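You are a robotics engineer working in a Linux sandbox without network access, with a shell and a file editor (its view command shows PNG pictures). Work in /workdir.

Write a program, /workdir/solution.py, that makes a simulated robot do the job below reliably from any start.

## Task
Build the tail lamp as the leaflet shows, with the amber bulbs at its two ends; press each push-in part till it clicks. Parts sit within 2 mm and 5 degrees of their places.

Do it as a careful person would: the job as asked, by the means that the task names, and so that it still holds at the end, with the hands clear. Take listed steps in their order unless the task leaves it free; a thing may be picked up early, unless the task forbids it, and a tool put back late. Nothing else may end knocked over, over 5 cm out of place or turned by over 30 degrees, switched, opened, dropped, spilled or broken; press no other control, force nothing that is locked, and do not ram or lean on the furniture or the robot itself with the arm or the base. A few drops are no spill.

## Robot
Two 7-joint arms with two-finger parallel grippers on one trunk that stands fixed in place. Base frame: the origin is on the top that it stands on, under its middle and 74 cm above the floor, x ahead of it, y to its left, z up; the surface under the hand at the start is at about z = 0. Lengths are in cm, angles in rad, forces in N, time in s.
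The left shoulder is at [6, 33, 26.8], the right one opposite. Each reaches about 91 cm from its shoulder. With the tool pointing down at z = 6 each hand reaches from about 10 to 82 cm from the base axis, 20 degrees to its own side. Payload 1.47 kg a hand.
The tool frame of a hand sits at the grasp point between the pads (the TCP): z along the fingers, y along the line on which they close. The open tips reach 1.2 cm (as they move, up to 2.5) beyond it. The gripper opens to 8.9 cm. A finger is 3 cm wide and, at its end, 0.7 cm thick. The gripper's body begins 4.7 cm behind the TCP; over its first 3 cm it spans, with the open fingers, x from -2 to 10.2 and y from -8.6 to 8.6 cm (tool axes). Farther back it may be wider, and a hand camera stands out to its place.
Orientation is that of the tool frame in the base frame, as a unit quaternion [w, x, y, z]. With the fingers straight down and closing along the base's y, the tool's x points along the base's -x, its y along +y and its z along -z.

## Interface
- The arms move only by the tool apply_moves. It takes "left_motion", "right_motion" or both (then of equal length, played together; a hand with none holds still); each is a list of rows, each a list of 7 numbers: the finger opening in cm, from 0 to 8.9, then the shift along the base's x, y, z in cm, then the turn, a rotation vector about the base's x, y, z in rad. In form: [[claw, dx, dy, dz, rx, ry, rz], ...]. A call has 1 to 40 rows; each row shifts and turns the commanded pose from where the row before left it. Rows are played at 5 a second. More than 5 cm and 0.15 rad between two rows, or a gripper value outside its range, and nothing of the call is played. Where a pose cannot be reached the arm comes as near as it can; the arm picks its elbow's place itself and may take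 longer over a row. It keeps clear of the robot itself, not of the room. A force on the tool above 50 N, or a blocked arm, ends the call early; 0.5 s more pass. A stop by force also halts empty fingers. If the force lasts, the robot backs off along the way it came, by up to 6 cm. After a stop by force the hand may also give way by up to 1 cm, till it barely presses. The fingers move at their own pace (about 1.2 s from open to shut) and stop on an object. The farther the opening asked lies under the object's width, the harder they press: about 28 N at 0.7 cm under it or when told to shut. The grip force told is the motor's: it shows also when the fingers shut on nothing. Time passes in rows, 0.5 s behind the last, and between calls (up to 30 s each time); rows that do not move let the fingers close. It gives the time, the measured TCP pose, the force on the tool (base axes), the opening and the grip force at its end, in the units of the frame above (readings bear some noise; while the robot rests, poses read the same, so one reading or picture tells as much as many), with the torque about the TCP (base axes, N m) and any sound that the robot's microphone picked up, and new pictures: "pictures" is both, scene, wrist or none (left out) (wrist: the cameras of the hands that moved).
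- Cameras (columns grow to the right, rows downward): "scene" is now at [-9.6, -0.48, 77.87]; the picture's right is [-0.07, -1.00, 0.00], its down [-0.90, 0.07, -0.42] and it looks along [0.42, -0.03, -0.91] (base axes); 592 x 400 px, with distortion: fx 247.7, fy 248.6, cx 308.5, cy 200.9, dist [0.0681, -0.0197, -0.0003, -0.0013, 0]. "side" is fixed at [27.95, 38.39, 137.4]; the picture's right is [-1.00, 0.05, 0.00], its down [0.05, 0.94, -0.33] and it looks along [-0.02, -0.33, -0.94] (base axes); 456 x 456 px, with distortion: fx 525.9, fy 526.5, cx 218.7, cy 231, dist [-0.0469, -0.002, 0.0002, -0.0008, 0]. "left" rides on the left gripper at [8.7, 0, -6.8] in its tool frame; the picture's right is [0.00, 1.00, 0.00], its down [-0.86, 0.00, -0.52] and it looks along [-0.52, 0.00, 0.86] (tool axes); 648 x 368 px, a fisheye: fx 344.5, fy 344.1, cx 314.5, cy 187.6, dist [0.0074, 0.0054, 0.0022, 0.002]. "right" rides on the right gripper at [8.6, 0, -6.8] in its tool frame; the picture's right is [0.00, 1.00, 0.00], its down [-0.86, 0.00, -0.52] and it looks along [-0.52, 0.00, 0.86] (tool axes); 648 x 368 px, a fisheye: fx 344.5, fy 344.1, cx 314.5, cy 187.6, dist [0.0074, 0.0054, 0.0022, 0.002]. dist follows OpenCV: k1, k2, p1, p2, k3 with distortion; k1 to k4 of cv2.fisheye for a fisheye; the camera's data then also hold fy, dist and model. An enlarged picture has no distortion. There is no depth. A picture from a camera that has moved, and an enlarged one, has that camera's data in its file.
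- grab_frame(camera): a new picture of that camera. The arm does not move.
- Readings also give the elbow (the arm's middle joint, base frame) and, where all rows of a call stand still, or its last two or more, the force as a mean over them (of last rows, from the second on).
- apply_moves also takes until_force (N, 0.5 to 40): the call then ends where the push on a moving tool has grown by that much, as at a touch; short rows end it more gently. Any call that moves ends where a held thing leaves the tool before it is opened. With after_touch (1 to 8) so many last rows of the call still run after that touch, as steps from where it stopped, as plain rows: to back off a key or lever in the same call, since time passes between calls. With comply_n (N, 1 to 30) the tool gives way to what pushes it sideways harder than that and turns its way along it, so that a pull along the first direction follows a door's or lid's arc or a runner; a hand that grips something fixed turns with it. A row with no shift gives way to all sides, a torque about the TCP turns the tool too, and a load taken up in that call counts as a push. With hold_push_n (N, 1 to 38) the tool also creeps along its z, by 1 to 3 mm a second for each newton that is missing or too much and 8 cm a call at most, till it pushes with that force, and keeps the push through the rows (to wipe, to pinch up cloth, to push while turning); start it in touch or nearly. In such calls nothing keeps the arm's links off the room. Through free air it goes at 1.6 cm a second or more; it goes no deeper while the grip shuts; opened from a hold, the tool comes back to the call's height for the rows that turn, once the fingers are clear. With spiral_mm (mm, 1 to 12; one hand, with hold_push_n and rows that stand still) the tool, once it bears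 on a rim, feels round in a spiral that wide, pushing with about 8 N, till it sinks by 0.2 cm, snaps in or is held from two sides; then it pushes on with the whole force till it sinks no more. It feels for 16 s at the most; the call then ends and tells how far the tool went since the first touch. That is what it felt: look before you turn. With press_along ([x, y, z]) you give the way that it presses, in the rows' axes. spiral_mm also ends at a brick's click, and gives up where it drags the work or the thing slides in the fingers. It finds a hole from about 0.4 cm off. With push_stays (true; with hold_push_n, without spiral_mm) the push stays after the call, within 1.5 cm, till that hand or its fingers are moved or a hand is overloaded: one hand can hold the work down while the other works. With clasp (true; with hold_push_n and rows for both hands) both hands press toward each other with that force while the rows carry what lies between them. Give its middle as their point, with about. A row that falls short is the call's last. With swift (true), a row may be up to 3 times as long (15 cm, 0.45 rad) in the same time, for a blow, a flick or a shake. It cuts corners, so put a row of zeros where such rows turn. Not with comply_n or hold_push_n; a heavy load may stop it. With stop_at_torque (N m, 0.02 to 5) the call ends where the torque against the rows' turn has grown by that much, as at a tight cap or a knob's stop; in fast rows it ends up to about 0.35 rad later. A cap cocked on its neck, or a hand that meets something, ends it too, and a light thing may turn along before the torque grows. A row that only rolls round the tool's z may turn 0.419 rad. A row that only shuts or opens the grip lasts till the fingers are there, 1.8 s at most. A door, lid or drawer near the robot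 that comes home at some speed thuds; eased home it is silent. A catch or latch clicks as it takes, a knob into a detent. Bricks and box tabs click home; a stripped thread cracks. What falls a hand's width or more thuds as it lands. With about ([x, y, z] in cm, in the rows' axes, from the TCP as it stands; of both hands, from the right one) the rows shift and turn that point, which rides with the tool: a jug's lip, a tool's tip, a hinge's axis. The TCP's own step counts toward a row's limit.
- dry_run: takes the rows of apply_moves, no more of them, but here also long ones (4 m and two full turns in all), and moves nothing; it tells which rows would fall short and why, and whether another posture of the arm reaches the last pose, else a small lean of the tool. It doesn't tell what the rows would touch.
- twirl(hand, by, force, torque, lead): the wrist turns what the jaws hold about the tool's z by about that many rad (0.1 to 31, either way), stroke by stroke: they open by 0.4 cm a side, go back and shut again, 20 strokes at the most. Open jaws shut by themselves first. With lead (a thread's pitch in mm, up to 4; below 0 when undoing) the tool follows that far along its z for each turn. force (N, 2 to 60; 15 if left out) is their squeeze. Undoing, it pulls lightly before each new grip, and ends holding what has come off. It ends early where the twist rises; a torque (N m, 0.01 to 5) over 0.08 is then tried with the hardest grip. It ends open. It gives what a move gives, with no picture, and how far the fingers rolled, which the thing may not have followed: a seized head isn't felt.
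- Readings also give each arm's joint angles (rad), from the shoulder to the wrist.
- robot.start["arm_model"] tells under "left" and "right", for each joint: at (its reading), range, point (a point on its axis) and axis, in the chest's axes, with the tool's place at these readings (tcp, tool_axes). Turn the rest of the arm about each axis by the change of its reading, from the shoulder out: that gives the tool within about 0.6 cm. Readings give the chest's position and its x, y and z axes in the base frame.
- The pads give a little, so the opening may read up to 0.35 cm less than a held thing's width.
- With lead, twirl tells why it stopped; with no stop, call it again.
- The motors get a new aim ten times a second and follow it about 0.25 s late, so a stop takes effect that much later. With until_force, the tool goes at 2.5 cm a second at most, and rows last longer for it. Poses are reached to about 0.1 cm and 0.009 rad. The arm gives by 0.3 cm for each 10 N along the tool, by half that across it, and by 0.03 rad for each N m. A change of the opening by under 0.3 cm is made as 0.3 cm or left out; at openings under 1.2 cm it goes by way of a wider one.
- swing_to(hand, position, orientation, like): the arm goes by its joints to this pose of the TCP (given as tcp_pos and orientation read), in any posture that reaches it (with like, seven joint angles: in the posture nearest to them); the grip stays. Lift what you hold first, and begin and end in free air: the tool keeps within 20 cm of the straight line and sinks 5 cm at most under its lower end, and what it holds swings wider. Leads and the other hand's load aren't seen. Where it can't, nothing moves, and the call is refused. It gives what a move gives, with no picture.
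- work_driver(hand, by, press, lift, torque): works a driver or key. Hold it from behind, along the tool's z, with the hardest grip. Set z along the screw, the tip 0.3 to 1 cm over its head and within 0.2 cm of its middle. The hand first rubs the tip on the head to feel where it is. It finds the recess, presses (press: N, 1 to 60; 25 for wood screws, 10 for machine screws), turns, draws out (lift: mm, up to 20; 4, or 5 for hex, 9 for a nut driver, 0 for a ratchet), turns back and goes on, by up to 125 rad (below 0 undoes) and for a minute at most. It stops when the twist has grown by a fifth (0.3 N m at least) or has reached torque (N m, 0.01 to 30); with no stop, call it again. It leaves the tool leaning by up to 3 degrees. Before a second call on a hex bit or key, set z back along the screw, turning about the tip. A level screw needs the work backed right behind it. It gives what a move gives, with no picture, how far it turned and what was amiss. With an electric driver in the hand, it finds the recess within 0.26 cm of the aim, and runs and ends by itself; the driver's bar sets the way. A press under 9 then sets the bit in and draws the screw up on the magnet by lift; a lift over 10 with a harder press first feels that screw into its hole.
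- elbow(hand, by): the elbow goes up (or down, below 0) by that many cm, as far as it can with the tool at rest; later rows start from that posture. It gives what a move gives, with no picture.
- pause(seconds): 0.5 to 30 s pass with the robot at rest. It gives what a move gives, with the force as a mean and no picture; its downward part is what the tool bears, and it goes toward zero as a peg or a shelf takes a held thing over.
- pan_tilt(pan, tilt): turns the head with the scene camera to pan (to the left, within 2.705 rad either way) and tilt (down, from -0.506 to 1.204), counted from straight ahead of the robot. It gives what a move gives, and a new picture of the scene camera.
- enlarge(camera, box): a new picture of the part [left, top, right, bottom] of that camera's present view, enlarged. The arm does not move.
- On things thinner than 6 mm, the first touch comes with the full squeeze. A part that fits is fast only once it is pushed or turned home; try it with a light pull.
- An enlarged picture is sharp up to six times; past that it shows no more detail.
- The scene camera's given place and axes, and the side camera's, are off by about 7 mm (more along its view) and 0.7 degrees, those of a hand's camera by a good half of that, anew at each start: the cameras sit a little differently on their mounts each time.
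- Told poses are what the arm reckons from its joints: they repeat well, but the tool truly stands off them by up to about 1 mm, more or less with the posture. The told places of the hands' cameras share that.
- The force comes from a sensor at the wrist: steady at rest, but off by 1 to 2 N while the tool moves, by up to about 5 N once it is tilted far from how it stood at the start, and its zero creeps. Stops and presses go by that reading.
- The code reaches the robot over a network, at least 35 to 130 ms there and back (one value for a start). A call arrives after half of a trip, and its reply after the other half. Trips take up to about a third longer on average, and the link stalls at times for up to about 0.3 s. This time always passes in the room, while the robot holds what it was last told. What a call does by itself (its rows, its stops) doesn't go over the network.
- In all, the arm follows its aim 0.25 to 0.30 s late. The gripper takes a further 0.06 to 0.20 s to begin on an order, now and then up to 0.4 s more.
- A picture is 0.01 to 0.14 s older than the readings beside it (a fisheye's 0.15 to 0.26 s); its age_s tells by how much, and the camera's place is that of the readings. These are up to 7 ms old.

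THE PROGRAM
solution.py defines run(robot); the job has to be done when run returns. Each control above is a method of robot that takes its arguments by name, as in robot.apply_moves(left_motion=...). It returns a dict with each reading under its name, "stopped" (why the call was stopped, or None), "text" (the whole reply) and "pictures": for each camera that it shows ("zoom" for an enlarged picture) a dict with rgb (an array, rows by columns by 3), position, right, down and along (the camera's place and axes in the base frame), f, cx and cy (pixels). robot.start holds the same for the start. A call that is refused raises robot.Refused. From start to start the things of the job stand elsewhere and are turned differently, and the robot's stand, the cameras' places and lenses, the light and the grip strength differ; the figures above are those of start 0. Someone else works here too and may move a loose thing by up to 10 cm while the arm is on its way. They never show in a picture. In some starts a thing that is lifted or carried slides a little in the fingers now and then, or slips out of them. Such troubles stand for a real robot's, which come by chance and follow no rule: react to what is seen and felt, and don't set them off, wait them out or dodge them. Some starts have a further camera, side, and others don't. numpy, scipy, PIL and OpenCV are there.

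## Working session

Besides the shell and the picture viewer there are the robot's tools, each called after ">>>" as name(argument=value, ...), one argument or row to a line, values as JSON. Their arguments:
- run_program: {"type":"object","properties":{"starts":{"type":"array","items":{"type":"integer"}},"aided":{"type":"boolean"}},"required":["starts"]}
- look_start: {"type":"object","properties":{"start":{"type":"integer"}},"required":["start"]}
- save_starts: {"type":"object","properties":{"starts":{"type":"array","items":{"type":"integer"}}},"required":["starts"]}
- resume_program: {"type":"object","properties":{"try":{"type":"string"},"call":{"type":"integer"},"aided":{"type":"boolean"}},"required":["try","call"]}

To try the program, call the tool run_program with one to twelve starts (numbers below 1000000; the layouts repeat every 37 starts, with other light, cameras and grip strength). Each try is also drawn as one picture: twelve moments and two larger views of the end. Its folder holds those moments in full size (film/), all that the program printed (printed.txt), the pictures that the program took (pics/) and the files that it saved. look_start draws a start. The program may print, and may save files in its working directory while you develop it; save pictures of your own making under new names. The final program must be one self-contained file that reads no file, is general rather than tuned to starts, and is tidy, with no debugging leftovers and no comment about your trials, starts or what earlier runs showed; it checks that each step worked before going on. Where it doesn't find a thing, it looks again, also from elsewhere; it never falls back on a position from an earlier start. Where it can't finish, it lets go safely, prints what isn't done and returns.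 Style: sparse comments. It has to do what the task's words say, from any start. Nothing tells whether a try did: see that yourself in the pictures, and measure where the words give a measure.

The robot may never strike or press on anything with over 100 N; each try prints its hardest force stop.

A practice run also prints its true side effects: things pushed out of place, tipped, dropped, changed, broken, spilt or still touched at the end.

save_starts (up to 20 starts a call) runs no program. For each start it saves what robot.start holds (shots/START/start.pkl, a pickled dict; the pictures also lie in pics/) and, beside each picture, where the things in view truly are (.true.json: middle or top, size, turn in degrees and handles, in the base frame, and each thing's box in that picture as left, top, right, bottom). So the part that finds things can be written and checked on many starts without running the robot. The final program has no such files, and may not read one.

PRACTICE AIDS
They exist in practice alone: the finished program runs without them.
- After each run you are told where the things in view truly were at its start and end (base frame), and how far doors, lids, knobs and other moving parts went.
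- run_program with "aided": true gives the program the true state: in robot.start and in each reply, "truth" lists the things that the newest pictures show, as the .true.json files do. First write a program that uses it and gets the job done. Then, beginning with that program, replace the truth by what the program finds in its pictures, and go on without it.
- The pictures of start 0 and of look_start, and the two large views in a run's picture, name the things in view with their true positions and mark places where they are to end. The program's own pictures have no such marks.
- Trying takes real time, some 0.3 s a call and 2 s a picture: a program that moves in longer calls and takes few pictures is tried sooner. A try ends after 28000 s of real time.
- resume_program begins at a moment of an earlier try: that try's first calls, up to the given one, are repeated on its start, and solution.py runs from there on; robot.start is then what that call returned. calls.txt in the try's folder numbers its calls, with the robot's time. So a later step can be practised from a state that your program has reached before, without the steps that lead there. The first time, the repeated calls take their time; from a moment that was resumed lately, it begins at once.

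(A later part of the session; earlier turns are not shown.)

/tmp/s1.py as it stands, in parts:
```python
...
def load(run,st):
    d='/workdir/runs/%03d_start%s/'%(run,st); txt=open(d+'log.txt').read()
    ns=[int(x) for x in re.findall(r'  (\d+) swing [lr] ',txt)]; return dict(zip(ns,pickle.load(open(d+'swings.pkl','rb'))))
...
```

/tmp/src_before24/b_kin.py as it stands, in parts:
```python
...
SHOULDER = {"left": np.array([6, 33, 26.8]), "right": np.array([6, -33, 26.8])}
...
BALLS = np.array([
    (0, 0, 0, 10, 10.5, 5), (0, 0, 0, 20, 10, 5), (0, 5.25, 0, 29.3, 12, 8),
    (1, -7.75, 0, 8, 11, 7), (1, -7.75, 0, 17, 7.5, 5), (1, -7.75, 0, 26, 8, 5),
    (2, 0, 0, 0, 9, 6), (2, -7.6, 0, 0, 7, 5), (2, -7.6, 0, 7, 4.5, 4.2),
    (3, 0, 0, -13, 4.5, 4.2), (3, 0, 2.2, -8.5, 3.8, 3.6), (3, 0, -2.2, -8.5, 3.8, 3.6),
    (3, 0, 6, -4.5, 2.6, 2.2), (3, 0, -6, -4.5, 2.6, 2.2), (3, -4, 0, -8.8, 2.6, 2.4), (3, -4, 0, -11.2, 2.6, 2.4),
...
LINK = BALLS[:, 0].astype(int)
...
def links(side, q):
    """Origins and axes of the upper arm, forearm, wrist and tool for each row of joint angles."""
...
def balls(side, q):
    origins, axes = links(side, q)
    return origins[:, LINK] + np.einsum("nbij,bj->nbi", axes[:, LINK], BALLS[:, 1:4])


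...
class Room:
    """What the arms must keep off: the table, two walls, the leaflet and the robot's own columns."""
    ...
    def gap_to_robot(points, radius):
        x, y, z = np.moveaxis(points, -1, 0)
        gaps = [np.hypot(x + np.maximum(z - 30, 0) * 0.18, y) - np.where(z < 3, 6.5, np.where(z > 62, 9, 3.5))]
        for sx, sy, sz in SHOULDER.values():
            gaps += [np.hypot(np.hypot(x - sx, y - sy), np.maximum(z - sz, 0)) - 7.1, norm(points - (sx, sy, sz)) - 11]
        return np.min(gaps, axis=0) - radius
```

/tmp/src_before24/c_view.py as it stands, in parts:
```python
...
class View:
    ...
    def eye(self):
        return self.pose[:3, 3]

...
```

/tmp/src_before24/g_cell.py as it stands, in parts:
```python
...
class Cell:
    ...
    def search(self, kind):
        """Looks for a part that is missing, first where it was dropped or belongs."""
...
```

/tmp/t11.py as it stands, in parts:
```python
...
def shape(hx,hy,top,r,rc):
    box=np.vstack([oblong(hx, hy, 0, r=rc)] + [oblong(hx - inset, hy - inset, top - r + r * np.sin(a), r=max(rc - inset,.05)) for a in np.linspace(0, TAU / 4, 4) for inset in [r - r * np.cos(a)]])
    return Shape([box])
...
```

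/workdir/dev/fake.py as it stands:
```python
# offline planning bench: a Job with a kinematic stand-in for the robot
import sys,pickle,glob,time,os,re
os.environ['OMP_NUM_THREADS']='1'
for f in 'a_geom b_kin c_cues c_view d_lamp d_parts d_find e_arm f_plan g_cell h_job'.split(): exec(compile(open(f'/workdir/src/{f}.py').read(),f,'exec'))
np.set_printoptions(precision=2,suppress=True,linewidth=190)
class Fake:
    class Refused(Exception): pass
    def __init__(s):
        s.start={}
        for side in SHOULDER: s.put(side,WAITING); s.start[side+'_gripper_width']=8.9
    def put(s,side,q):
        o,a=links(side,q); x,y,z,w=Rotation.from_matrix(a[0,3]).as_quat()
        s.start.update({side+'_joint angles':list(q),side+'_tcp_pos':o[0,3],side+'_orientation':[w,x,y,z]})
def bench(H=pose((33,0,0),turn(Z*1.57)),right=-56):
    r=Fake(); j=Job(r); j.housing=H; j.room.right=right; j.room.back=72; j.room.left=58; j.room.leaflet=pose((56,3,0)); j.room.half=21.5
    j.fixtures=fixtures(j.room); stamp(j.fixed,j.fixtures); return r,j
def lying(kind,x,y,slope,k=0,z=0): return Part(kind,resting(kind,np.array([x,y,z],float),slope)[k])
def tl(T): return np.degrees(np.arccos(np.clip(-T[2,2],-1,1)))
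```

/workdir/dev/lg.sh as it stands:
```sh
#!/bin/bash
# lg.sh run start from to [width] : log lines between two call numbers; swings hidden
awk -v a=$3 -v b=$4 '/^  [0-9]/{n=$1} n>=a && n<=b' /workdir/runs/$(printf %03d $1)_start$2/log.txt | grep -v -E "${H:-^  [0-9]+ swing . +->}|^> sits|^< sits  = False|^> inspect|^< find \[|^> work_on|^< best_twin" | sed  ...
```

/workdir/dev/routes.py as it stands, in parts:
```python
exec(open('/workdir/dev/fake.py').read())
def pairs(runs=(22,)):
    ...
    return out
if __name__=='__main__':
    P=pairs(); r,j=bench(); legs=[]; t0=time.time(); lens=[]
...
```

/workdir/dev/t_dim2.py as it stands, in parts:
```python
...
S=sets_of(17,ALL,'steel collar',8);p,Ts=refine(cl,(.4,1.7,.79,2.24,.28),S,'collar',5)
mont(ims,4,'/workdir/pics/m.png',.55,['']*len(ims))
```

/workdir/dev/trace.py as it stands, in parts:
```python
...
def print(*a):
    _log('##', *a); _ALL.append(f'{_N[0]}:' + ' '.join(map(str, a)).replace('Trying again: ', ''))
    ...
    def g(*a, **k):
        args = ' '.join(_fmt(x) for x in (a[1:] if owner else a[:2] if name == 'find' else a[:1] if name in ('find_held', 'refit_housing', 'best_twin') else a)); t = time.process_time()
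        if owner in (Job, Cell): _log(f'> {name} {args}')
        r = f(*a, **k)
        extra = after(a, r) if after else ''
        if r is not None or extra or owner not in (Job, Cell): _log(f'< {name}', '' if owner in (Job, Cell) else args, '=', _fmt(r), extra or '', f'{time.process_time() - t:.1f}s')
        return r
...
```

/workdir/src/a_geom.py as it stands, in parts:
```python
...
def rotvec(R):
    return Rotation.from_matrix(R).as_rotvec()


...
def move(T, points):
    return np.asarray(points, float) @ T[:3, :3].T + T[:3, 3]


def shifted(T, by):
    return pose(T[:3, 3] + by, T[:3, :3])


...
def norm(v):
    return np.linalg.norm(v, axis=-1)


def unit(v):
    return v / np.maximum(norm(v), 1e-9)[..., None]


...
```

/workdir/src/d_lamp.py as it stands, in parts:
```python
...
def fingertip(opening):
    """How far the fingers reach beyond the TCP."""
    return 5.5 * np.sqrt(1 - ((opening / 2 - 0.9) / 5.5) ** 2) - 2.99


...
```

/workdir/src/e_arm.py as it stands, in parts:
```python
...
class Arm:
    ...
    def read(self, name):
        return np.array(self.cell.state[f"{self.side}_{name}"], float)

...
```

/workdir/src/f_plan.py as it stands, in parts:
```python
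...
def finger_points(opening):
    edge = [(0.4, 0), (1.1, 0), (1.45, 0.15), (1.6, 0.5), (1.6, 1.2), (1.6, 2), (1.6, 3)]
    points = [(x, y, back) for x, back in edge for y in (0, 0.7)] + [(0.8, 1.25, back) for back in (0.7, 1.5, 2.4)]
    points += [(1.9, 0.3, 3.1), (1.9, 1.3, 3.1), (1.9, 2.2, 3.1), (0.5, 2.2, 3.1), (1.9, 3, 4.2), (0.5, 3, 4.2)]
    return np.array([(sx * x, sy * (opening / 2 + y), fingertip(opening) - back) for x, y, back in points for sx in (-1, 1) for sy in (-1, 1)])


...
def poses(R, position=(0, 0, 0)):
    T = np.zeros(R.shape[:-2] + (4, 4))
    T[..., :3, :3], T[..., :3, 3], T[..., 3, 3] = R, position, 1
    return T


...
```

```bash
cd /workdir; cat > dev/dry.py <<'EOF'
exec(open('/workdir/dev/fake.py').read())
def fkT(side,q):
    o,a=links(side,q); return poses(a[:,3],o[:,3])
def track(side,q,T):
    for _ in range(60):
        Ts=fkT(side,q+np.vstack([np.zeros(7),1e-4*np.eye(7)]))
        e=np.r_[T[:3,3]-Ts[0,:3,3],10*rotvec(T[:3,:3]@Ts[0,:3,:3].T)]
        if norm(e)<.02: break
        J=np.array([np.r_[t[:3,3]-Ts[0,:3,3],10*rotvec(t[:3,:3]@Ts[0,:3,:3].T)] for t in Ts[1:]]).T/1e-4
        q=q+np.linalg.pinv(J)@(e*min(1,1.5/norm(e)))
    return q
if not os.path.exists('/workdir/dev/dry_b.pkl'):
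    B=[];why={}
    for f in sorted(glob.glob('/workdir/runs/025_start*/dry.pkl')):
        for what,side,q,w,A,step,s in pickle.load(open(f,'rb')):
            m=re.search(r'\(row (\d+): (.*?); short by ([\d.]+) cm and ([\d.]+)',s)
            k=(what,m and re.sub(r'\d','#',m[2])); why[k]=why.get(k,0)+1
            if m and int(m[1])>2 and 'body' in m[2] or m and 'itself' in m[2]:
                T=shifted(A,step*(int(m[1])-1)-unit(step)*float(m[3]))
                B.append((what,side,track(side,track(side,q,A),T),w,T,float(m[3]),float(m[4]),unit(step)))
    print(why); pickle.dump(B,open('/workdir/dev/dry_b.pkl','wb'))
B=pickle.load(open('/workdir/dev/dry_b.pkl','rb'))
if __name__=='__main__':
    import collections
    S=collections.defaultdict(list)
    for what,side,q,w,T,sh,ang,d in B:
        b=balls(side,q)[0]; g=np.where(LINK<2,99,Room.gap_to_robot(b,BALLS[:,5]))
        f=Room.gap_to_robot(move(T,finger_points(w)),0).min()
        k=g.argmin() if g.min()<f else 'f'; S[what,k].append(min(g.min(),f))
    for k,v in sorted(S.items(),key=str): print(k,len(v),np.percentile(v,[5,25,50,75,95]).round(1))
    print(np.percentile([b[5] for b in B],[5,25,50,75,95]))
EOF
python dev/dry.py
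```

```text
{('own', "the arm would meet the robot's body"): 630, ('trunk', "the arm would meet the robot's body"): 519, ('trunk', None): 235, ('trunk', 'the arm would meet the other arm'): 14, ('far', "the arm would meet the robot's body"): 400, ('far', 'the arm would meet the other arm'): 78, ('own', 'joint #, # at its end (# is at the shoulder)'): 6, ('far', 'joint # at its end (# is at the shoulder)'): 2, ('own', 'joint # at its end (# is at the shoulder)'): 3, ('own', None): 1}
('far', 'f') 98 [-0.1  0.3  0.7  1.1  1.5]
('far', np.int64(11)) 1 [0. 0. 0. 0. 0.]
('far', np.int64(12)) 83 [-1.7 -1.5 -0.8 -0.2  0.5]
('far', np.int64(13)) 59 [-2.  -1.3 -0.9 -0.3  0.5]
('far', np.int64(14)) 42 [-1.  -0.5  0.1  0.6  1. ]
('far', np.int64(15)) 25 [-2.5 -1.6 -0.5  0.4  0.9]
('far', np.int64(16)) 35 [-1.7 -1.2 -0.9 -0.6  0.1]
('far', np.int64(6)) 3 [-2.7 -2.4 -2.2 -1.5 -1. ]
('far', np.int64(7)) 44 [-3.  -2.1 -1.6 -1.2 -0.3]
('far', np.int64(8)) 10 [-2.7 -2.1 -1.2 -1.1 -0.5]
('own', 'f') 169 [-0.3  0.4  0.7  1.1  1.4]
('own', np.int64(12)) 51 [-1.9 -1.3 -0.5  0.4  1. ]
('own', np.int64(13)) 53 [-1.6 -0.9 -0.1  0.3  0.8]
('own', np.int64(14)) 13 [-0.1  0.3  0.9  1.1  1.3]
('own', np.int64(15)) 16 [-3.  -2.4 -1.3 -0.9 -0.6]
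('own', np.int64(16)) 55 [-3.4 -1.8 -0.9 -0.2  0.8]
('own', np.int64(6)) 273 [-5.  -3.7 -2.3 -1.3  0.1]
('trunk', 'f') 246 [-1.5 -1.3 -1.1 -0.9  1.6]
('trunk', np.int64(10)) 3 [-0.3 -0.3 -0.3 -0.1 -0.1]
('trunk', np.int64(11)) 1 [-0.8 -0.8 -0.8 -0.8 -0.8]
('trunk', np.int64(12)) 71 [-3.7 -1.9 -1.4 -1.   0.5]
('trunk', np.int64(13)) 92 [-3.6 -2.3 -1.6 -1.   0.7]
('trunk', np.int64(14)) 32 [-2.9 -2.3 -1.6 -0.1  1.2]
('trunk', np.int64(15)) 4 [-1.4 -1.4 -1.3 -1.2 -1.1]
('trunk', np.int64(16)) 30 [-3.9 -3.1 -2.5 -1.9  0.5]
('trunk', np.int64(17)) 2 [-2.6 -2.2 -1.8 -1.3 -0.9]
('trunk', np.int64(6)) 34 [-3.7 -2.2 -1.3 -1.1  1.8]
[0.3 0.4 0.4 0.5 0.6]
```

```bash
cd /workdir; cat > dev/dry2.py <<'EOF'
__name__='x';exec(open('/workdir/dev/dry.py').read())
from scipy.optimize import least_squares
what=np.array([b[0] for b in B]); W=np.array([b[3] for b in B]); TT=np.array([b[4] for b in B])
AX=np.array([SHOULDER[b[1]] if b[0]=='own' else np.zeros(3) if b[0]=='trunk' else SHOULDER['left' if b[1]=='right' else 'right'] for b in B])
LK=[links(b[1],b[2]) for b in B]; O=np.array([l[0][0] for l in LK]); AXS=np.array([l[1][0] for l in LK])
O[:,3]=TT[:,:3,3];AXS[:,3]=TT[:,:3,:3]
tip=fingertip(W)
# (link, x,y,z,r, mirrored)
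H0=np.array([(1,-7.75,0,17,5),(1,-7.75,0,26,5),(2,0,0,0,6),(2,-7.6,0,0,5),(2,-7.6,0,7,4.2),(3,0,0,-13,4.2),(3,0,2.2,-8.5,3.6),(3,0,6,-4.5,2.2),(3,-4,0,-8.8,2.4),(3,-4,0,-11.2,2.4),(3,9.3,0,-7.8,2.4),(3,5.8,0,-10.7,1.8),(3,0,4,-2,1.5)])
Lk=H0[:,0].astype(int); mirrored=H0[:,2]!=0
KB=np.array([0,3,8,14,19,24,30,36.]);KT=np.array([0,2,4,8,20,35,50.])
def unpack(x):
    return x[:8],x[8:15],x[15:15+4*len(H0)].reshape(-1,4),x[15+4*len(H0):]
def gaps_(x):
    rb,rt,H,F=unpack(x); H=H.copy(); H[~mirrored,1]=0
    Hs=np.vstack([H,H[mirrored]*(1,-1,1,1)]); L_=np.r_[Lk,Lk[mirrored]]
    P=O[:,L_]+np.einsum('nbij,bj->nbi',AXS[:,L_],Hs[:,:3]); R=np.broadcast_to(Hs[:,3],P.shape[:2])
    fp=np.array([np.c_[sx*F[0]+0*W,sy*(W/2+F[1]),tip-F[2]] for sx in(-1,1) for sy in(-1,1)]+[np.c_[sx*F[3]+0*W,sy*(W/2+F[4]),tip-F[5]] for sx in(-1,1) for sy in(-1,1)]).transpose(1,0,2)
    P=np.concatenate([P,O[:,3,None]+np.einsum('nij,nbj->nbi',AXS[:,3],fp)],1); R=np.c_[R,np.zeros((len(W),8))]
    rad=norm((P-AX[:,None])[...,:2])
    r=np.where((what=='trunk')[:,None],np.interp(P[...,2],KT,rt),np.interp(P[...,2],KB,rb))
    return rad-r-R,P,np.r_[np.arange(len(H0)),np.flatnonzero(mirrored),[20]*4,[21]*4]
x0=np.r_[7.8,7.6,7,6.5,7.5,9,9,6, 5.4,5.4,3,3,3,3,3, H0[:,1:].ravel(), 1.6,.7,0.2,1.9,2.2,3.1]
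def res(x,k):
    g=gaps_(x)[0]; m=g.min(1); sm=m-np.log(np.exp(-k*(g-m[:,None])).sum(1))/k
    return np.r_[sm,(x-x0)*0.15]
x=x0
for k in(2,5,12): x=least_squares(res,x,args=(k,),loss='soft_l1',f_scale=.3,max_nfev=40).x
rb,rt,H,F=unpack(x);g,P,ids=gaps_(x);m=g.min(1);who=ids[g.argmin(1)]
print('base',rb,'trunk',rt,'fingers',F)
for i,h in enumerate(H): 
    s=who==i; print(Lk[i],h,{w:(int((s&(what==w)).sum()),np.percentile(m[s&(what==w)],[10,50,90]).round(1).tolist()) for w in('own','far','trunk') if (s&(what==w)).sum()>3})
for i in(20,21):
    s=who==i; print(i,{w:(int((s&(what==w)).sum()),np.percentile(m[s&(what==w)],[10,50,90]).round(1).tolist()) for w in('own','far','trunk') if (s&(what==w)).sum()>3})
print(np.percentile(m,[1,5,25,50,75,95,99]))
pickle.dump(x,open('/workdir/dev/dry_x.pkl','wb'))
EOF
python dev/dry2.py
```

```text
base [ 5.19  8.81  8.99  7.06  7.27  5.47 10.04 -3.47] trunk [ 4.49  5.8   6.39  4.61 -2.15  4.07 -1.03] fingers [0.94 0.37 0.56 0.74 0.72 1.55]
1 [-7.97  0.   17.19  4.72] {}
1 [-18.82  -0.    15.98   6.86] {'trunk': (7, [-1.4, 0.1, 3.7])}
2 [-0.32 -0.    1.65  1.09] {}
2 [-7.68  0.   -0.48  3.14] {'trunk': (4, [-0.1, -0.0, 0.1])}
2 [-5.28  0.    9.42  5.82] {'own': (34, [-0.5, -0.0, 2.9]), 'far': (4, [-0.5, -0.3, -0.0]), 'trunk': (4, [-0.4, 0.0, 0.5])}
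3 [  0.    0.  -13.    4.2] {}
3 [ 0.24  2.04 -8.62  3.3 ] {}
3 [ 0.    5.76 -6.08  0.98] {'own': (61, [-0.5, 0.1, 0.5]), 'far': (75, [-0.7, 0.1, 0.5]), 'trunk': (58, [-0.5, -0.0, 0.4])}
3 [ -1.83  -0.   -10.11   4.09] {'own': (4, [0.2, 1.9, 3.5]), 'far': (46, [-0.4, -0.0, 0.3]), 'trunk': (4, [-0.3, -0.2, -0.0])}
3 [ -3.58  -0.   -11.19   1.99] {}
3 [ 9.34 -0.   -8.61  1.62] {'own': (35, [-0.5, 0.1, 1.8]), 'far': (26, [-0.7, -0.1, 0.4]), 'trunk': (16, [-0.5, 0.2, 0.5])}
3 [  5.79   0.   -10.7    1.79] {}
3 [ 0.17  1.03 -2.87  1.97] {'own': (8, [-0.3, 0.0, 0.4]), 'far': (6, [-0.3, 0.1, 0.4]), 'trunk': (14, [-0.3, 0.0, 0.3])}
20 {'own': (396, [-0.6, 0.0, 0.4]), 'far': (171, [-0.6, 0.1, 0.4]), 'trunk': (263, [-0.2, 0.0, 0.2])}
21 {'own': (87, [-0.6, -0.0, 0.4]), 'far': (72, [-0.5, 0.1, 0.3]), 'trunk': (144, [-0.2, -0.0, 0.2])}
[-0.98 -0.68 -0.2   0.02  0.22  0.49  1.24]
```

```bash
cd /workdir; cat > dev/dry3.py <<'EOF'
__name__='x';exec(open('/workdir/dev/dry.py').read())
img=np.full((700,1500,3),255,np.uint8)
def dot(x,y,c): cv2.circle(img,(int(x),int(y)),3,c,-1)
for what,side,q,w,T,sh,ang,d in B:
    ax=SHOULDER[side] if what=='own' else np.zeros(3) if what=='trunk' else SHOULDER['left' if side=='right' else 'right']
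    b=balls(side,q)[0]-ax*(1,1,0); fp=move(T,finger_points(w))-ax*(1,1,0)
    r=norm(fp[:,:2]); k=r.argmin(); rb=(norm(b[:,:2])-BALLS[:,5])[LINK==3].min()
    if r[k]>rb-1.0: continue
    p=fp[k]; p[1]*=np.sign(ax[1]) if ax[1] else 1
    col={'own':(0,0,255),'far':(255,0,0),'trunk':(0,150,0)}[what]
    dot(50+r[k]*50,650-p[2]*45,col)
    if what!='trunk': dot(800+p[0]*38,350-p[1]*38,(0,0,255) if p[2]<2.8 else (0,150,0) if p[2]<6.5 else (255,0,0))
    else: dot(1250+p[0]*38,350-p[1]*38,(0,0,255) if p[2]<2.8 else (0,150,0) if p[2]<6.5 else (255,0,0))
for r in range(0,12): cv2.line(img,(50+50*r,0),(50+50*r,650),(200,200,200)); cv2.putText(img,str(r),(45+50*r,675),0,.5,0)
for z in range(0,14,2): cv2.putText(img,str(z),(20,655-45*z),0,.5,0)
for r in (7,8,9): cv2.circle(img,(800,350),38*r,(200,200,200))
for r in (4,5,6): cv2.circle(img,(1250,350),38*r,(200,200,200))
cv2.imwrite('/workdir/pics/m.png',img)
EOF
python dev/dry3.py
```

```text
(no output)
```

View /workdir/pics/m.png

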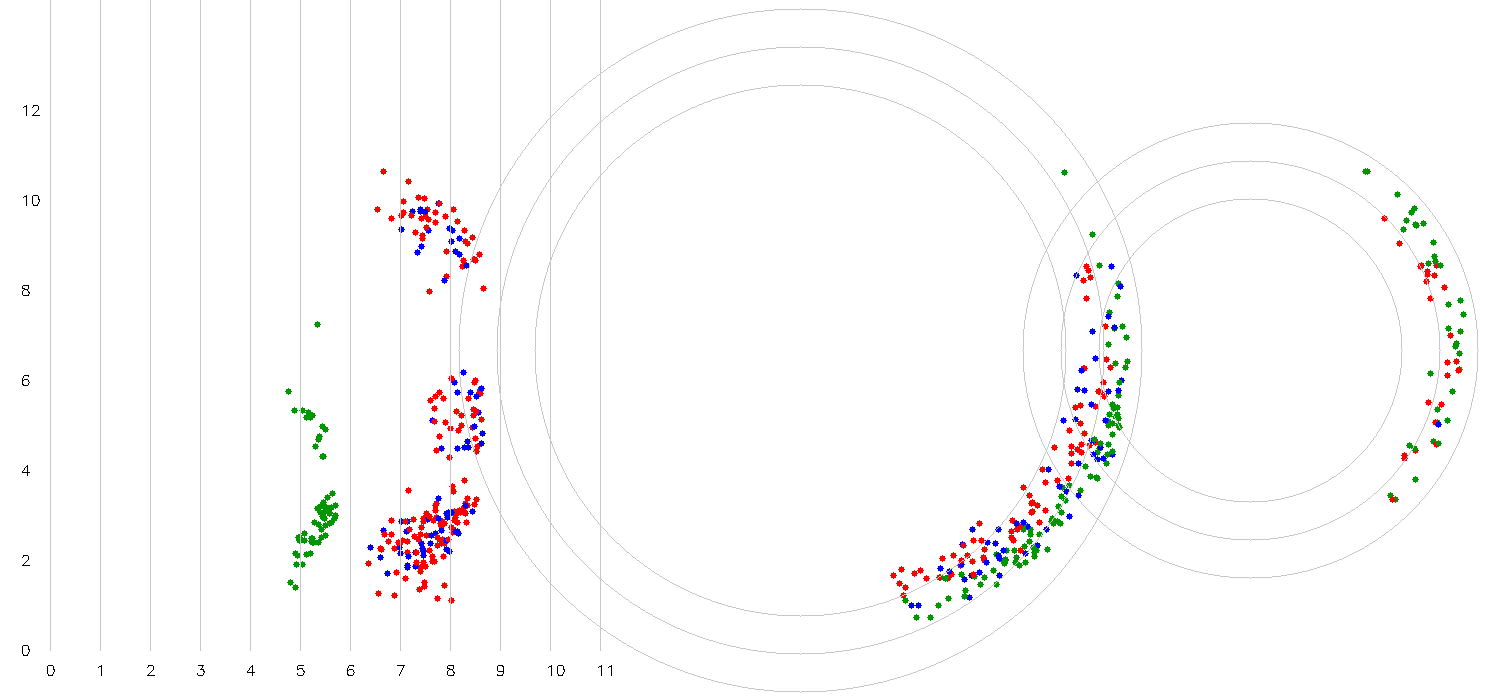

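```bash
cd /workdir; cat > dev/dry2.py <<'EOF'
__name__='x';exec(open('/workdir/dev/dry.py').read())
from scipy.optimize import least_squares
what=np.array([b[0] for b in B]); W=np.array([b[3] for b in B]); TT=np.array([b[4] for b in B])
AX=np.array([SHOULDER[b[1]] if b[0]=='own' else np.zeros(3) if b[0]=='trunk' else SHOULDER['left' if b[1]=='right' else 'right'] for b in B])*(1,1,0)
LK=[links(b[1],b[2]) for b in B]; O=np.array([l[0][0] for l in LK]); AXS=np.array([l[1][0] for l in LK])
O[:,3]=TT[:,:3,3];AXS[:,3]=TT[:,:3,:3]
tip=fingertip(W)
H0=np.array([(1,-7.75,0,26,4),(2,0,0,0,3),(2,-7.6,0,0,4),(2,-7.6,0,7,4.2),(3,0,0,-13,4.2),(3,0,0,-9,4),(3,0,5.5,-6,1.5),(3,-2,0,-10,4),(3,9.3,0,-8.5,2.),(3,5.8,0,-10.7,1.8)])
Lk=H0[:,0].astype(int); mirrored=H0[:,2]!=0
OB=np.array([(0.5,0,5,8.),(0,0,13,6.5),(0,0,22,7),(0,0,28,8)]); OT=np.array([(0,0,3.5,5.5),(0,0,11,3.5),(0,0,19,3.5),(0,0,27,3.5),(0,0,35,3.5)])
F0=np.array([(0.4,1.0,1.2),(0.4,3,1.5),(2,4.5,1.5)])
sizes=np.cumsum([OB.size,OT.size,4*len(H0)])
def unpack(x):
    a,b,c,d=np.split(x,sizes); return a.reshape(-1,4),b.reshape(-1,4),c.reshape(-1,4),d.reshape(-1,3)
def gaps_(x):
    ob,ot,H,F=unpack(x); H=H.copy(); H[~mirrored,1]=0
    Hs=np.vstack([H,H[mirrored]*(1,-1,1,1)]); L_=np.r_[Lk,Lk[mirrored]]
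    P=O[:,L_]+np.einsum('nbij,bj->nbi',AXS[:,L_],Hs[:,:3]); R=Hs[:,3]
    fp=np.array([np.c_[0*W,sy*(W/2+f[0]),tip-f[1]] for f in F for sy in(-1,1)]).transpose(1,0,2)
    P=np.concatenate([P,O[:,3,None]+np.einsum('nij,nbj->nbi',AXS[:,3],fp)],1)-AX[:,None]; R=np.r_[R,np.repeat(F[:,2],2)]
    gb=norm(P[:,:,None]-ob[:,:3])-ob[:,3]; gt=norm(P[:,:,None]-ot[:,:3])-ot[:,3]
    gb=np.concatenate([gb,99+0*gb[...,:1]],2)
    g=np.where((what=='trunk')[:,None,None],gt,gb)-R[:,None]
    return g,np.r_[np.arange(len(H0)),np.flatnonzero(mirrored),np.repeat(20+np.arange(len(F)),2)]
x0=np.r_[OB.ravel(),OT.ravel(),H0[:,1:].ravel(),F0.ravel()]
def res(x,k):
    g=gaps_(x)[0].reshape(len(W),-1); m=g.min(1); sm=m-np.log(np.exp(-k*(g-m[:,None])).sum(1))/k
    return np.r_[sm,(x-x0)*0.1]
x=x0
for k in(2,5,15): x=least_squares(res,x,args=(k,),loss='cauchy',f_scale=.3 if k<15 else .15,max_nfev=30).x
ob,ot,H,F=unpack(x);g,ids=gaps_(x);m=g.min((1,2));who=ids[g.min(2).argmin(1)];wo=g.min(1).argmin(1)
st=lambda s:(int(s.sum()),np.percentile(m[s],[10,50,90]).round(1).tolist()) if s.any() else ''
for i,o in enumerate(ob): print('base',o,st((wo==i)&(what!='trunk')))
for i,o in enumerate(ot): print('trunk',o,st((wo==i)&(what=='trunk')))
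for i,h in enumerate(H): print(Lk[i],h,st(who==i))
for i,f in enumerate(F): print('finger',f,st(who==20+i))
print(np.percentile(m,[1,5,25,50,75,95,99]))
pickle.dump(x,open('/workdir/dev/dry_x.pkl','wb'))
EOF
time python dev/dry2.py
```

```text
base [ 1.96 -0.21  5.77  7.84] (424, [-0.3, 0.0, 0.4])
base [ 1.31  0.   14.85  6.43] (119, [-0.3, -0.0, 0.3])
base [-0.62 -1.23 19.95  6.76] (6, [-0.1, -0.0, 0.2])
base [ 0.   -0.01 26.77  8.6 ] (481, [-0.0, 0.0, 0.0])
trunk [0.52 0.01 3.76 6.17] (444, [-0.2, 0.0, 0.3])
trunk [0.16 0.28 8.77 3.48] (48, [-0.3, 0.0, 0.3])
trunk [-0.77  0.46 16.77  1.6 ] (16, [-0.3, 0.0, 0.4])
trunk [ 0.52  0.77 24.98  3.59] (7, [-0.1, 0.0, 0.1])
trunk [-0.64 -0.64 34.39  1.82] 
1 [ 0.56  0.    1.68 19.43] (479, [-0.0, 0.0, 0.0])
2 [ 0.31 -0.   -0.26  2.6 ] 
2 [-7.67  0.   -0.2   3.46] 
2 [-7.73 -0.    7.14  3.19] (1, [0.0, 0.0, 0.0])
3 [  0.    -0.   -12.83   3.04] 
3 [ 0.04 -0.   -9.02  3.96] 
3 [ 0.04  5.88 -5.8   0.79] (156, [-0.4, 0.0, 0.4])
3 [ -1.82   0.   -10.25   3.71] (55, [-0.2, -0.0, 0.3])
3 [ 8.58  0.   -8.42  1.73] (55, [-0.2, -0.0, 0.3])
3 [ 6.21 -0.   -9.67  2.1 ] (5, [-0.0, 0.0, 0.4])
finger [-0.26  1.02  0.53] (602, [-0.3, 0.0, 0.4])
finger [0.09 1.93 0.43] (185, [-0.1, 0.0, 0.2])
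finger [0.15 5.21 0.84] (7, [-0.1, 0.0, 0.2])
[-0.51 -0.3  -0.05  0.01  0.09  0.38  0.65]
real	1m52.086s
user	1m33.370s
sys	0m18.202s
```

```bash
cd /workdir; sed -i 's/H0=np.array(\[(1,-7.75,0,26,4),/H0=np.array([/; s/^OB=.*/OB=np.array([(2,0,5.7,7.8),(1.3,0,14.8,6.4),(0,0,22,6),(0,0,28,7)]); OT=np.array([(.5,0,3.7,6.1),(0,0,9,3.5),(0,0,15,3),(0,0,22,3),(0,0,29,3)])/; s/^F0=.*/F0=np.array([(0,1.0,.6),(0.1,2,.6),(1.5,4.5,1.)])/; s/max_nfev=30/max_nfev=20/' dev/dry2.py; time python dev/dry2.py
```

```text
base [1.65 0.05 5.79 7.78] (850, [-0.3, 0.0, 0.3])
base [ 1.09  0.32 14.96  6.37] (141, [-0.4, -0.0, 0.3])
base [-0.1  -1.89 20.88  5.96] (13, [-0.5, 0.0, 0.8])
base [ 0.39 -0.03 28.62  9.21] (26, [-0.1, 0.2, 4.2])
trunk [0.48 0.02 3.76 5.69] (441, [-0.2, 0.0, 0.3])
trunk [0.16 0.29 8.61 3.13] (49, [-0.4, -0.0, 0.3])
trunk [-1.06 -0.05 14.37  2.04] (21, [-0.3, 0.0, 0.3])
trunk [-1.5  -0.01 21.79  2.13] (4, [-0.3, 0.0, 0.0])
trunk [-0.45 -0.34 28.91  2.38] 
2 [-1.91  0.   -1.34  3.6 ] (16, [-0.1, 0.5, 4.4])
2 [-7.55 -0.   -0.02  3.1 ] 
2 [-7.69  0.    6.95  3.11] 
3 [  0.18  -0.   -12.92   4.13] (2, [-0.4, -0.2, -0.0])
3 [ 0.12  0.   -9.08  3.92] 
3 [ 0.03  5.71 -5.84  1.32] (203, [-0.3, 0.0, 0.3])
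3 [ -2.12  -0.   -10.     3.79] (61, [-0.2, -0.0, 0.3])
3 [ 8.58 -0.   -8.38  2.16] (89, [-0.4, 0.0, 0.4])
3 [  5.74  -0.   -10.69   1.67] 
finger [-0.23  0.91  1.  ] (901, [-0.3, 0.0, 0.3])
finger [0.07 1.88 0.95] (273, [-0.1, 0.0, 0.2])
finger [1.15 4.76 0.25] 
[-0.61 -0.41 -0.12  0.01  0.14  0.43  2.08]
real	1m5.073s
user	0m53.883s
sys	0m10.721s
```

```bash
cd /workdir; cat > dev/dry4.py <<'EOF'
__name__='x';exec(open('/workdir/dev/dry.py').read())
C=[]
for f in sorted(glob.glob('/workdir/runs/025_start*/dry.pkl')):
    for what,side,q,w,A,step,s in pickle.load(open(f,'rb')):
        m=re.search(r'\(row (\d+): (.*?); short by ([\d.]+) cm and ([\d.]+)',s)
        if m and int(m[1])>2 and 'other arm' in m[2]:
            T=shifted(A,step*(int(m[1])-1)-unit(step)*float(m[3]))
            C.append((what,side,track(side,track(side,q,A),T),w,T))
pickle.dump(C,open('/workdir/dev/dry_c.pkl','wb'))
for what,side,q,w,T in C[::3]+[('44','right',np.array([0.56,0.47,1.08,1.98,-0.64,1.44,0.22]),2,None)]:
    b=balls(side,q)[0]-SHOULDER['left' if side=='right' else 'right']; g=norm(b)-BALLS[:,5]; k=g.argmin()
    print(what,side[0],k,b[k].round(0),round(g[k],1),end=' | ')
print()
import collections
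S=collections.defaultdict(list)
for what,side,q,w,T,*_ in B:
    if what=='trunk': continue
    b=balls(side,q)[0]-SHOULDER[side if what=='own' else 'left']; g=np.where(LINK<2,99,norm(b)-BALLS[:,5]); S[what,int(g.argmin())].append(g.min())
for k,v in sorted(S.items()): print(k,len(v),np.percentile(v,[0,5,25,50]).round(1))
EOF
python dev/dry4.py
```

```text
trunk r 7 [  7. -14.  -5.] 11.5 | trunk r 7 [  7. -14.  -5.] 11.5 | far r 8 [  8. -15.  -3.] 13.1 | far r 8 [  9. -10.  -3.] 9.8 | far r 15 [ 9. -1. -5.] 7.6 | far r 15 [ 9. -1. -5.] 7.6 | far r 7 [  7. -15.   2.] 11.3 | far r 7 [  7. -15.   2.] 11.3 | far r 15 [ 8. -8. -5.] 9.8 | far r 8 [  9. -12.  -3.] 10.8 | far r 15 [ 7. -4. -5.] 7.1 | trunk r 7 [  6. -14.  -5.] 11.7 | trunk r 7 [  6. -15.  -5.] 11.7 | far r 16 [ 7. -2. -6.] 7.2 | far r 15 [  1. -10. -12.] 12.8 | far r 15 [  3.  -9. -11.] 12.6 | far r 7 [  8. -13.   1.] 10.7 | far r 7 [  8. -13.   1.] 10.7 | far r 14 [  5. -11.  -7.] 11.9 | far r 10 [  7. -10.  -8.] 10.8 | far r 8 [12. -1.  1.] 7.5 | far r 16 [ 8. -3. -8.] 9.2 | far r 15 [  5. -11.  -5.] 10.5 | far r 7 [  7. -14.   2.] 10.8 | far r 10 [ 7. -9. -8.] 10.2 | far r 7 [  9. -10.   2.] 8.4 | far r 7 [  9. -10.   2.] 8.5 | far r 16 [  8.  -5. -10.] 11.4 | far r 16 [ 8. -2. -6.] 7.4 | far r 16 [ 6. -5. -7.] 8.7 | far r 15 [ 7. -8. -5.] 8.8 | 44 r 7 [  2. -15.   8.] 12.8 | 
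('far', 6) 31 [ 8.3  9.5 12.3 13.9]
('far', 7) 82 [ 7.6  8.3  9.4 10.2]
('far', 8) 60 [ 8.2  9.5 10.7 13.3]
('far', 9) 1 [10.6 10.6 10.6 10.6]
('far', 10) 12 [10.4 10.4 11.1 14.5]
('far', 11) 14 [10.1 10.1 11.1 13.4]
('far', 12) 24 [10.4 10.5 11.  11.6]
('far', 13) 13 [10.8 11.1 13.5 15.2]
('far', 14) 24 [11.1 11.3 11.8 12.2]
('far', 15) 105 [ 8.1  9.2 11.6 13.9]
('far', 16) 34 [ 8.1 10.1 11.  12.7]
('own', 6) 453 [ 5.3  6.1  8.2 10. ]
('own', 12) 21 [10.2 10.3 10.7 11.5]
('own', 13) 34 [10.3 10.5 11.3 12.7]
('own', 14) 39 [10.5 11.2 11.9 12.7]
('own', 15) 16 [7.7 8.  8.6 9.7]
('own', 16) 67 [ 7.   7.7 10.7 11.9]
```

```bash
cd /workdir; sh dev/lg.sh 24 47 335 443 150 | grep -v -E "^< (find_held|refit|line_up|insert|press|work_on)|^> (line_up|insert)|hold_push|\[0 0 0\] ->|^< direct .* None" | uniq | cut -c1-150 | head -70; python dev/lv.py 24 44:148,149,150 c=3 s=.7
```

```text
 337 l [0.19 -0.34 4.2 ] -> [26.95 -5.09 10.84] t9 F[0 0.3 -0.2] w2.53 g0 
< inspect = [left [V75 V76 V77]] <small bulb [30.78 13.61 0.55] t85 y24 s0.56>
> restage left <small bulb [30.78 13.61 0.55] t85 y24 s0.56> {[0 -5.3 2.9] t0 y0}
> pick left <small bulb [30.78 13.61 0.55] t85 y24 s0.56> {[2.17 0.38 1.68] t90 y10} 1.12
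 350 l [0 0 -7.85]  -> [30.81 13.42 2.72] t5 F[0 0.5 -0.1] w1.80 g0 
 352 l [0 0 8.15] -> [30.79 13.4 10.93] t5 F[0 0.3 -0.2] w1.12 g21 
> set_down left {[23.72 9.3 2.76] t180 y-0}
 354 l [0 0 -8.64]  -> [23.75 9.29 2.76] t0 F[-0.1 0.2 1.1] w1.12 g20 STOP touch 
 356 l [0 0 7.74] -> [23.71 9.34 10.51] t0 F[0 0.3 -0.1] w2.11 g0 
< restage = True
< inspect = [left [V78 V79 V80]] <small bulb [24.39 9.17 0.66] t90 y90 s1.00>
> restage left <small bulb [24.39 9.17 0.66] t90 y90 s1.00> {[0 -5.3 2.9] t0 y0}
< direct <small bulb [31.2 9.3 1.25] t0 y90 s1.00> {[29.25 0.29 2.9 ] t0 y-177} = [0.93 {[0 0 3.66] t180 y180} 1.12 {[29.25 0.29 2.7 ] t0 y-177}] pitc
< direct <small bulb [38.25 9.45 1.25] t0 y150 s1.00> {[29.25 0.29 2.9 ] t0 y-177} = [0.90 {[0 0 3.66] t180 y180} 1.12 {[29.25 0.29 2.7 ] t0 y-177}] p
< direct <small bulb [24.15 9.3 1.25] t0 y120 s1.00> {[29.25 0.29 2.9 ] t0 y-177} = [1.05 {[0 0 3.66] t180 y180} 1.12 {[29.25 0.29 2.7 ] t0 y-177}] pi
> pick left <small bulb [24.39 9.17 0.66] t90 y90 s1.00> {[-1.02 -1.77 3.02] t150 y-120} 1.12
## Trying again: there is no free way for the arm.
< inspect = [left [V81 V82 V83]] <small bulb [24.37 9.13 0.57] t89 y91 s1.00>
> restage left <small bulb [24.37 9.13 0.57] t89 y91 s1.00> {[0 -5.3 2.9] t0 y0}
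< direct <small bulb [31.2 9.3 1.25] t0 y90 s1.00> {[29.25 0.29 2.9 ] t0 y-177} = [0.93 {[0 0 3.66] t180 y180} 1.12 {[29.25 0.29 2.7 ] t0 y-177}] pitc
< direct <small bulb [38.25 9.45 1.25] t0 y60 s1.00> {[29.25 0.29 2.9 ] t0 y-177} = [0.90 {[0 0 3.66] t180 y180} 1.12 {[29.25 0.29 2.7 ] t0 y-177}] pi
< direct <small bulb [24.15 9.3 1.25] t0 y120 s1.00> {[29.25 0.29 2.9 ] t0 y-177} = [1.05 {[0 0 3.66] t180 y180} 1.12 {[29.25 0.29 2.7 ] t0 y-177}] pi
> pick left <small bulb [24.37 9.13 0.57] t89 y91 s1.00> {[-1.07 -1.86 3.2 ] t150 y-120} 1.12
## Trying again: there is no free way for the arm.
< inspect = [left [V84 V85 V86]] <small bulb [24.3 9.16 0.61] t89 y92 s1.00>
> restage left <small bulb [24.3 9.16 0.61] t89 y92 s1.00> {[0 -5.3 2.9] t0 y0}
> pick right <small bulb [24.3 9.16 0.61] t89 y92 s1.00> {[-1.05 -1.82 0.88] t90 y60} 1.12
 395 r [0 0 -7.84]  -> [24.67 9.18 2.68] t1 F[-1.1 0.6 0 ] w1.76 g0 
 397 r [0 0 8.16] -> [24.77 9.12 10.78] t1 F[-0.7 0.8 -0.1] w1.12 g21 
> set_down right {[37.93 -18.34 2.66] t180 y30}
 400 r [0 0 -8.78]  -> [37.94 -18.3 2.67] t0 F[-1.4 0.3 0.6] w1.12 g21 STOP touch 
 402 r [0 0 7.84] -> [37.94 -18.36 10.51] t0 F[-0.8 0.6 -0.2] w2.09 g0 
< restage = True
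< inspect = [right [V87 V88 V89]] <small bulb [38.18 -18.08 0.63] t90 y120 s1.00>
> restage right <small bulb [38.18 -18.08 0.63] t90 y120 s1.00> {[0 -5.3 2.9] t0 y0}
> pick right <small bulb [38.18 -18.08 0.63] t90 y120 s1.00> {[0.33 2.07 0.88] t90 y-99} 1.12
 415 r [0 0 -7.78]  -> [37.88 -18.3 2.67] t0 F[-1.2 0.5 -0.5] w1.85 g0 
 417 r [0 0 8.06] -> [37.83 -18.27 10.76] t0 F[-1.1 0.3 0.1] w1.08 g21 
> set_down right {[37.93 -18.34 2.66] t180 y30}
 419 r [0 0 -8.73]  -> [37.93 -18.32 2.76] t0 F[-0.9 0 -0.2] w1.08 g21 STOP touch 
 421 r [0 0 7.74] -> [37.91 -18.38 10.51] t0 F[-1 0.4 -0.2] w2.11 g0 
< restage = True
< inspect = [right [V90 V91 V92]] <small bulb [38.27 -18.17 0.58] t90 y121 s1.00>
> restage right <small bulb [38.27 -18.17 0.58] t90 y121 s1.00> {[0 -5.3 2.9] t0 y0}
> pick left <small bulb [38.27 -18.17 0.58] t90 y121 s1.00> {[0.35 2.17 1.48] t90 y81} 1.12
 437 l [0 0 -7.72]  -> [38.45 -18.06 2.78] t0 F[-0.1 -0.1 0 ] w1.85 g0 
 439 l [0 0 8.05] -> [38.45 -18.07 10.84] t0 F[-0.4 -0.3 0 ] w1.12 g21 
> set_down left {[31.2 9.07 2.76] t180 y90}
 441 l [0 0 -8.67]  -> [31.2 9.04 2.8 ] t0 F[-0.2 -0.2 0.4] w1.12 g20 STOP touch 
 443 l [0 0 7.7] -> [31.19 9.06 10.52] t0 F[-0.2 -0.1 -0.3] w2.11 g0 
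< restage = True
## GAVE UP
```

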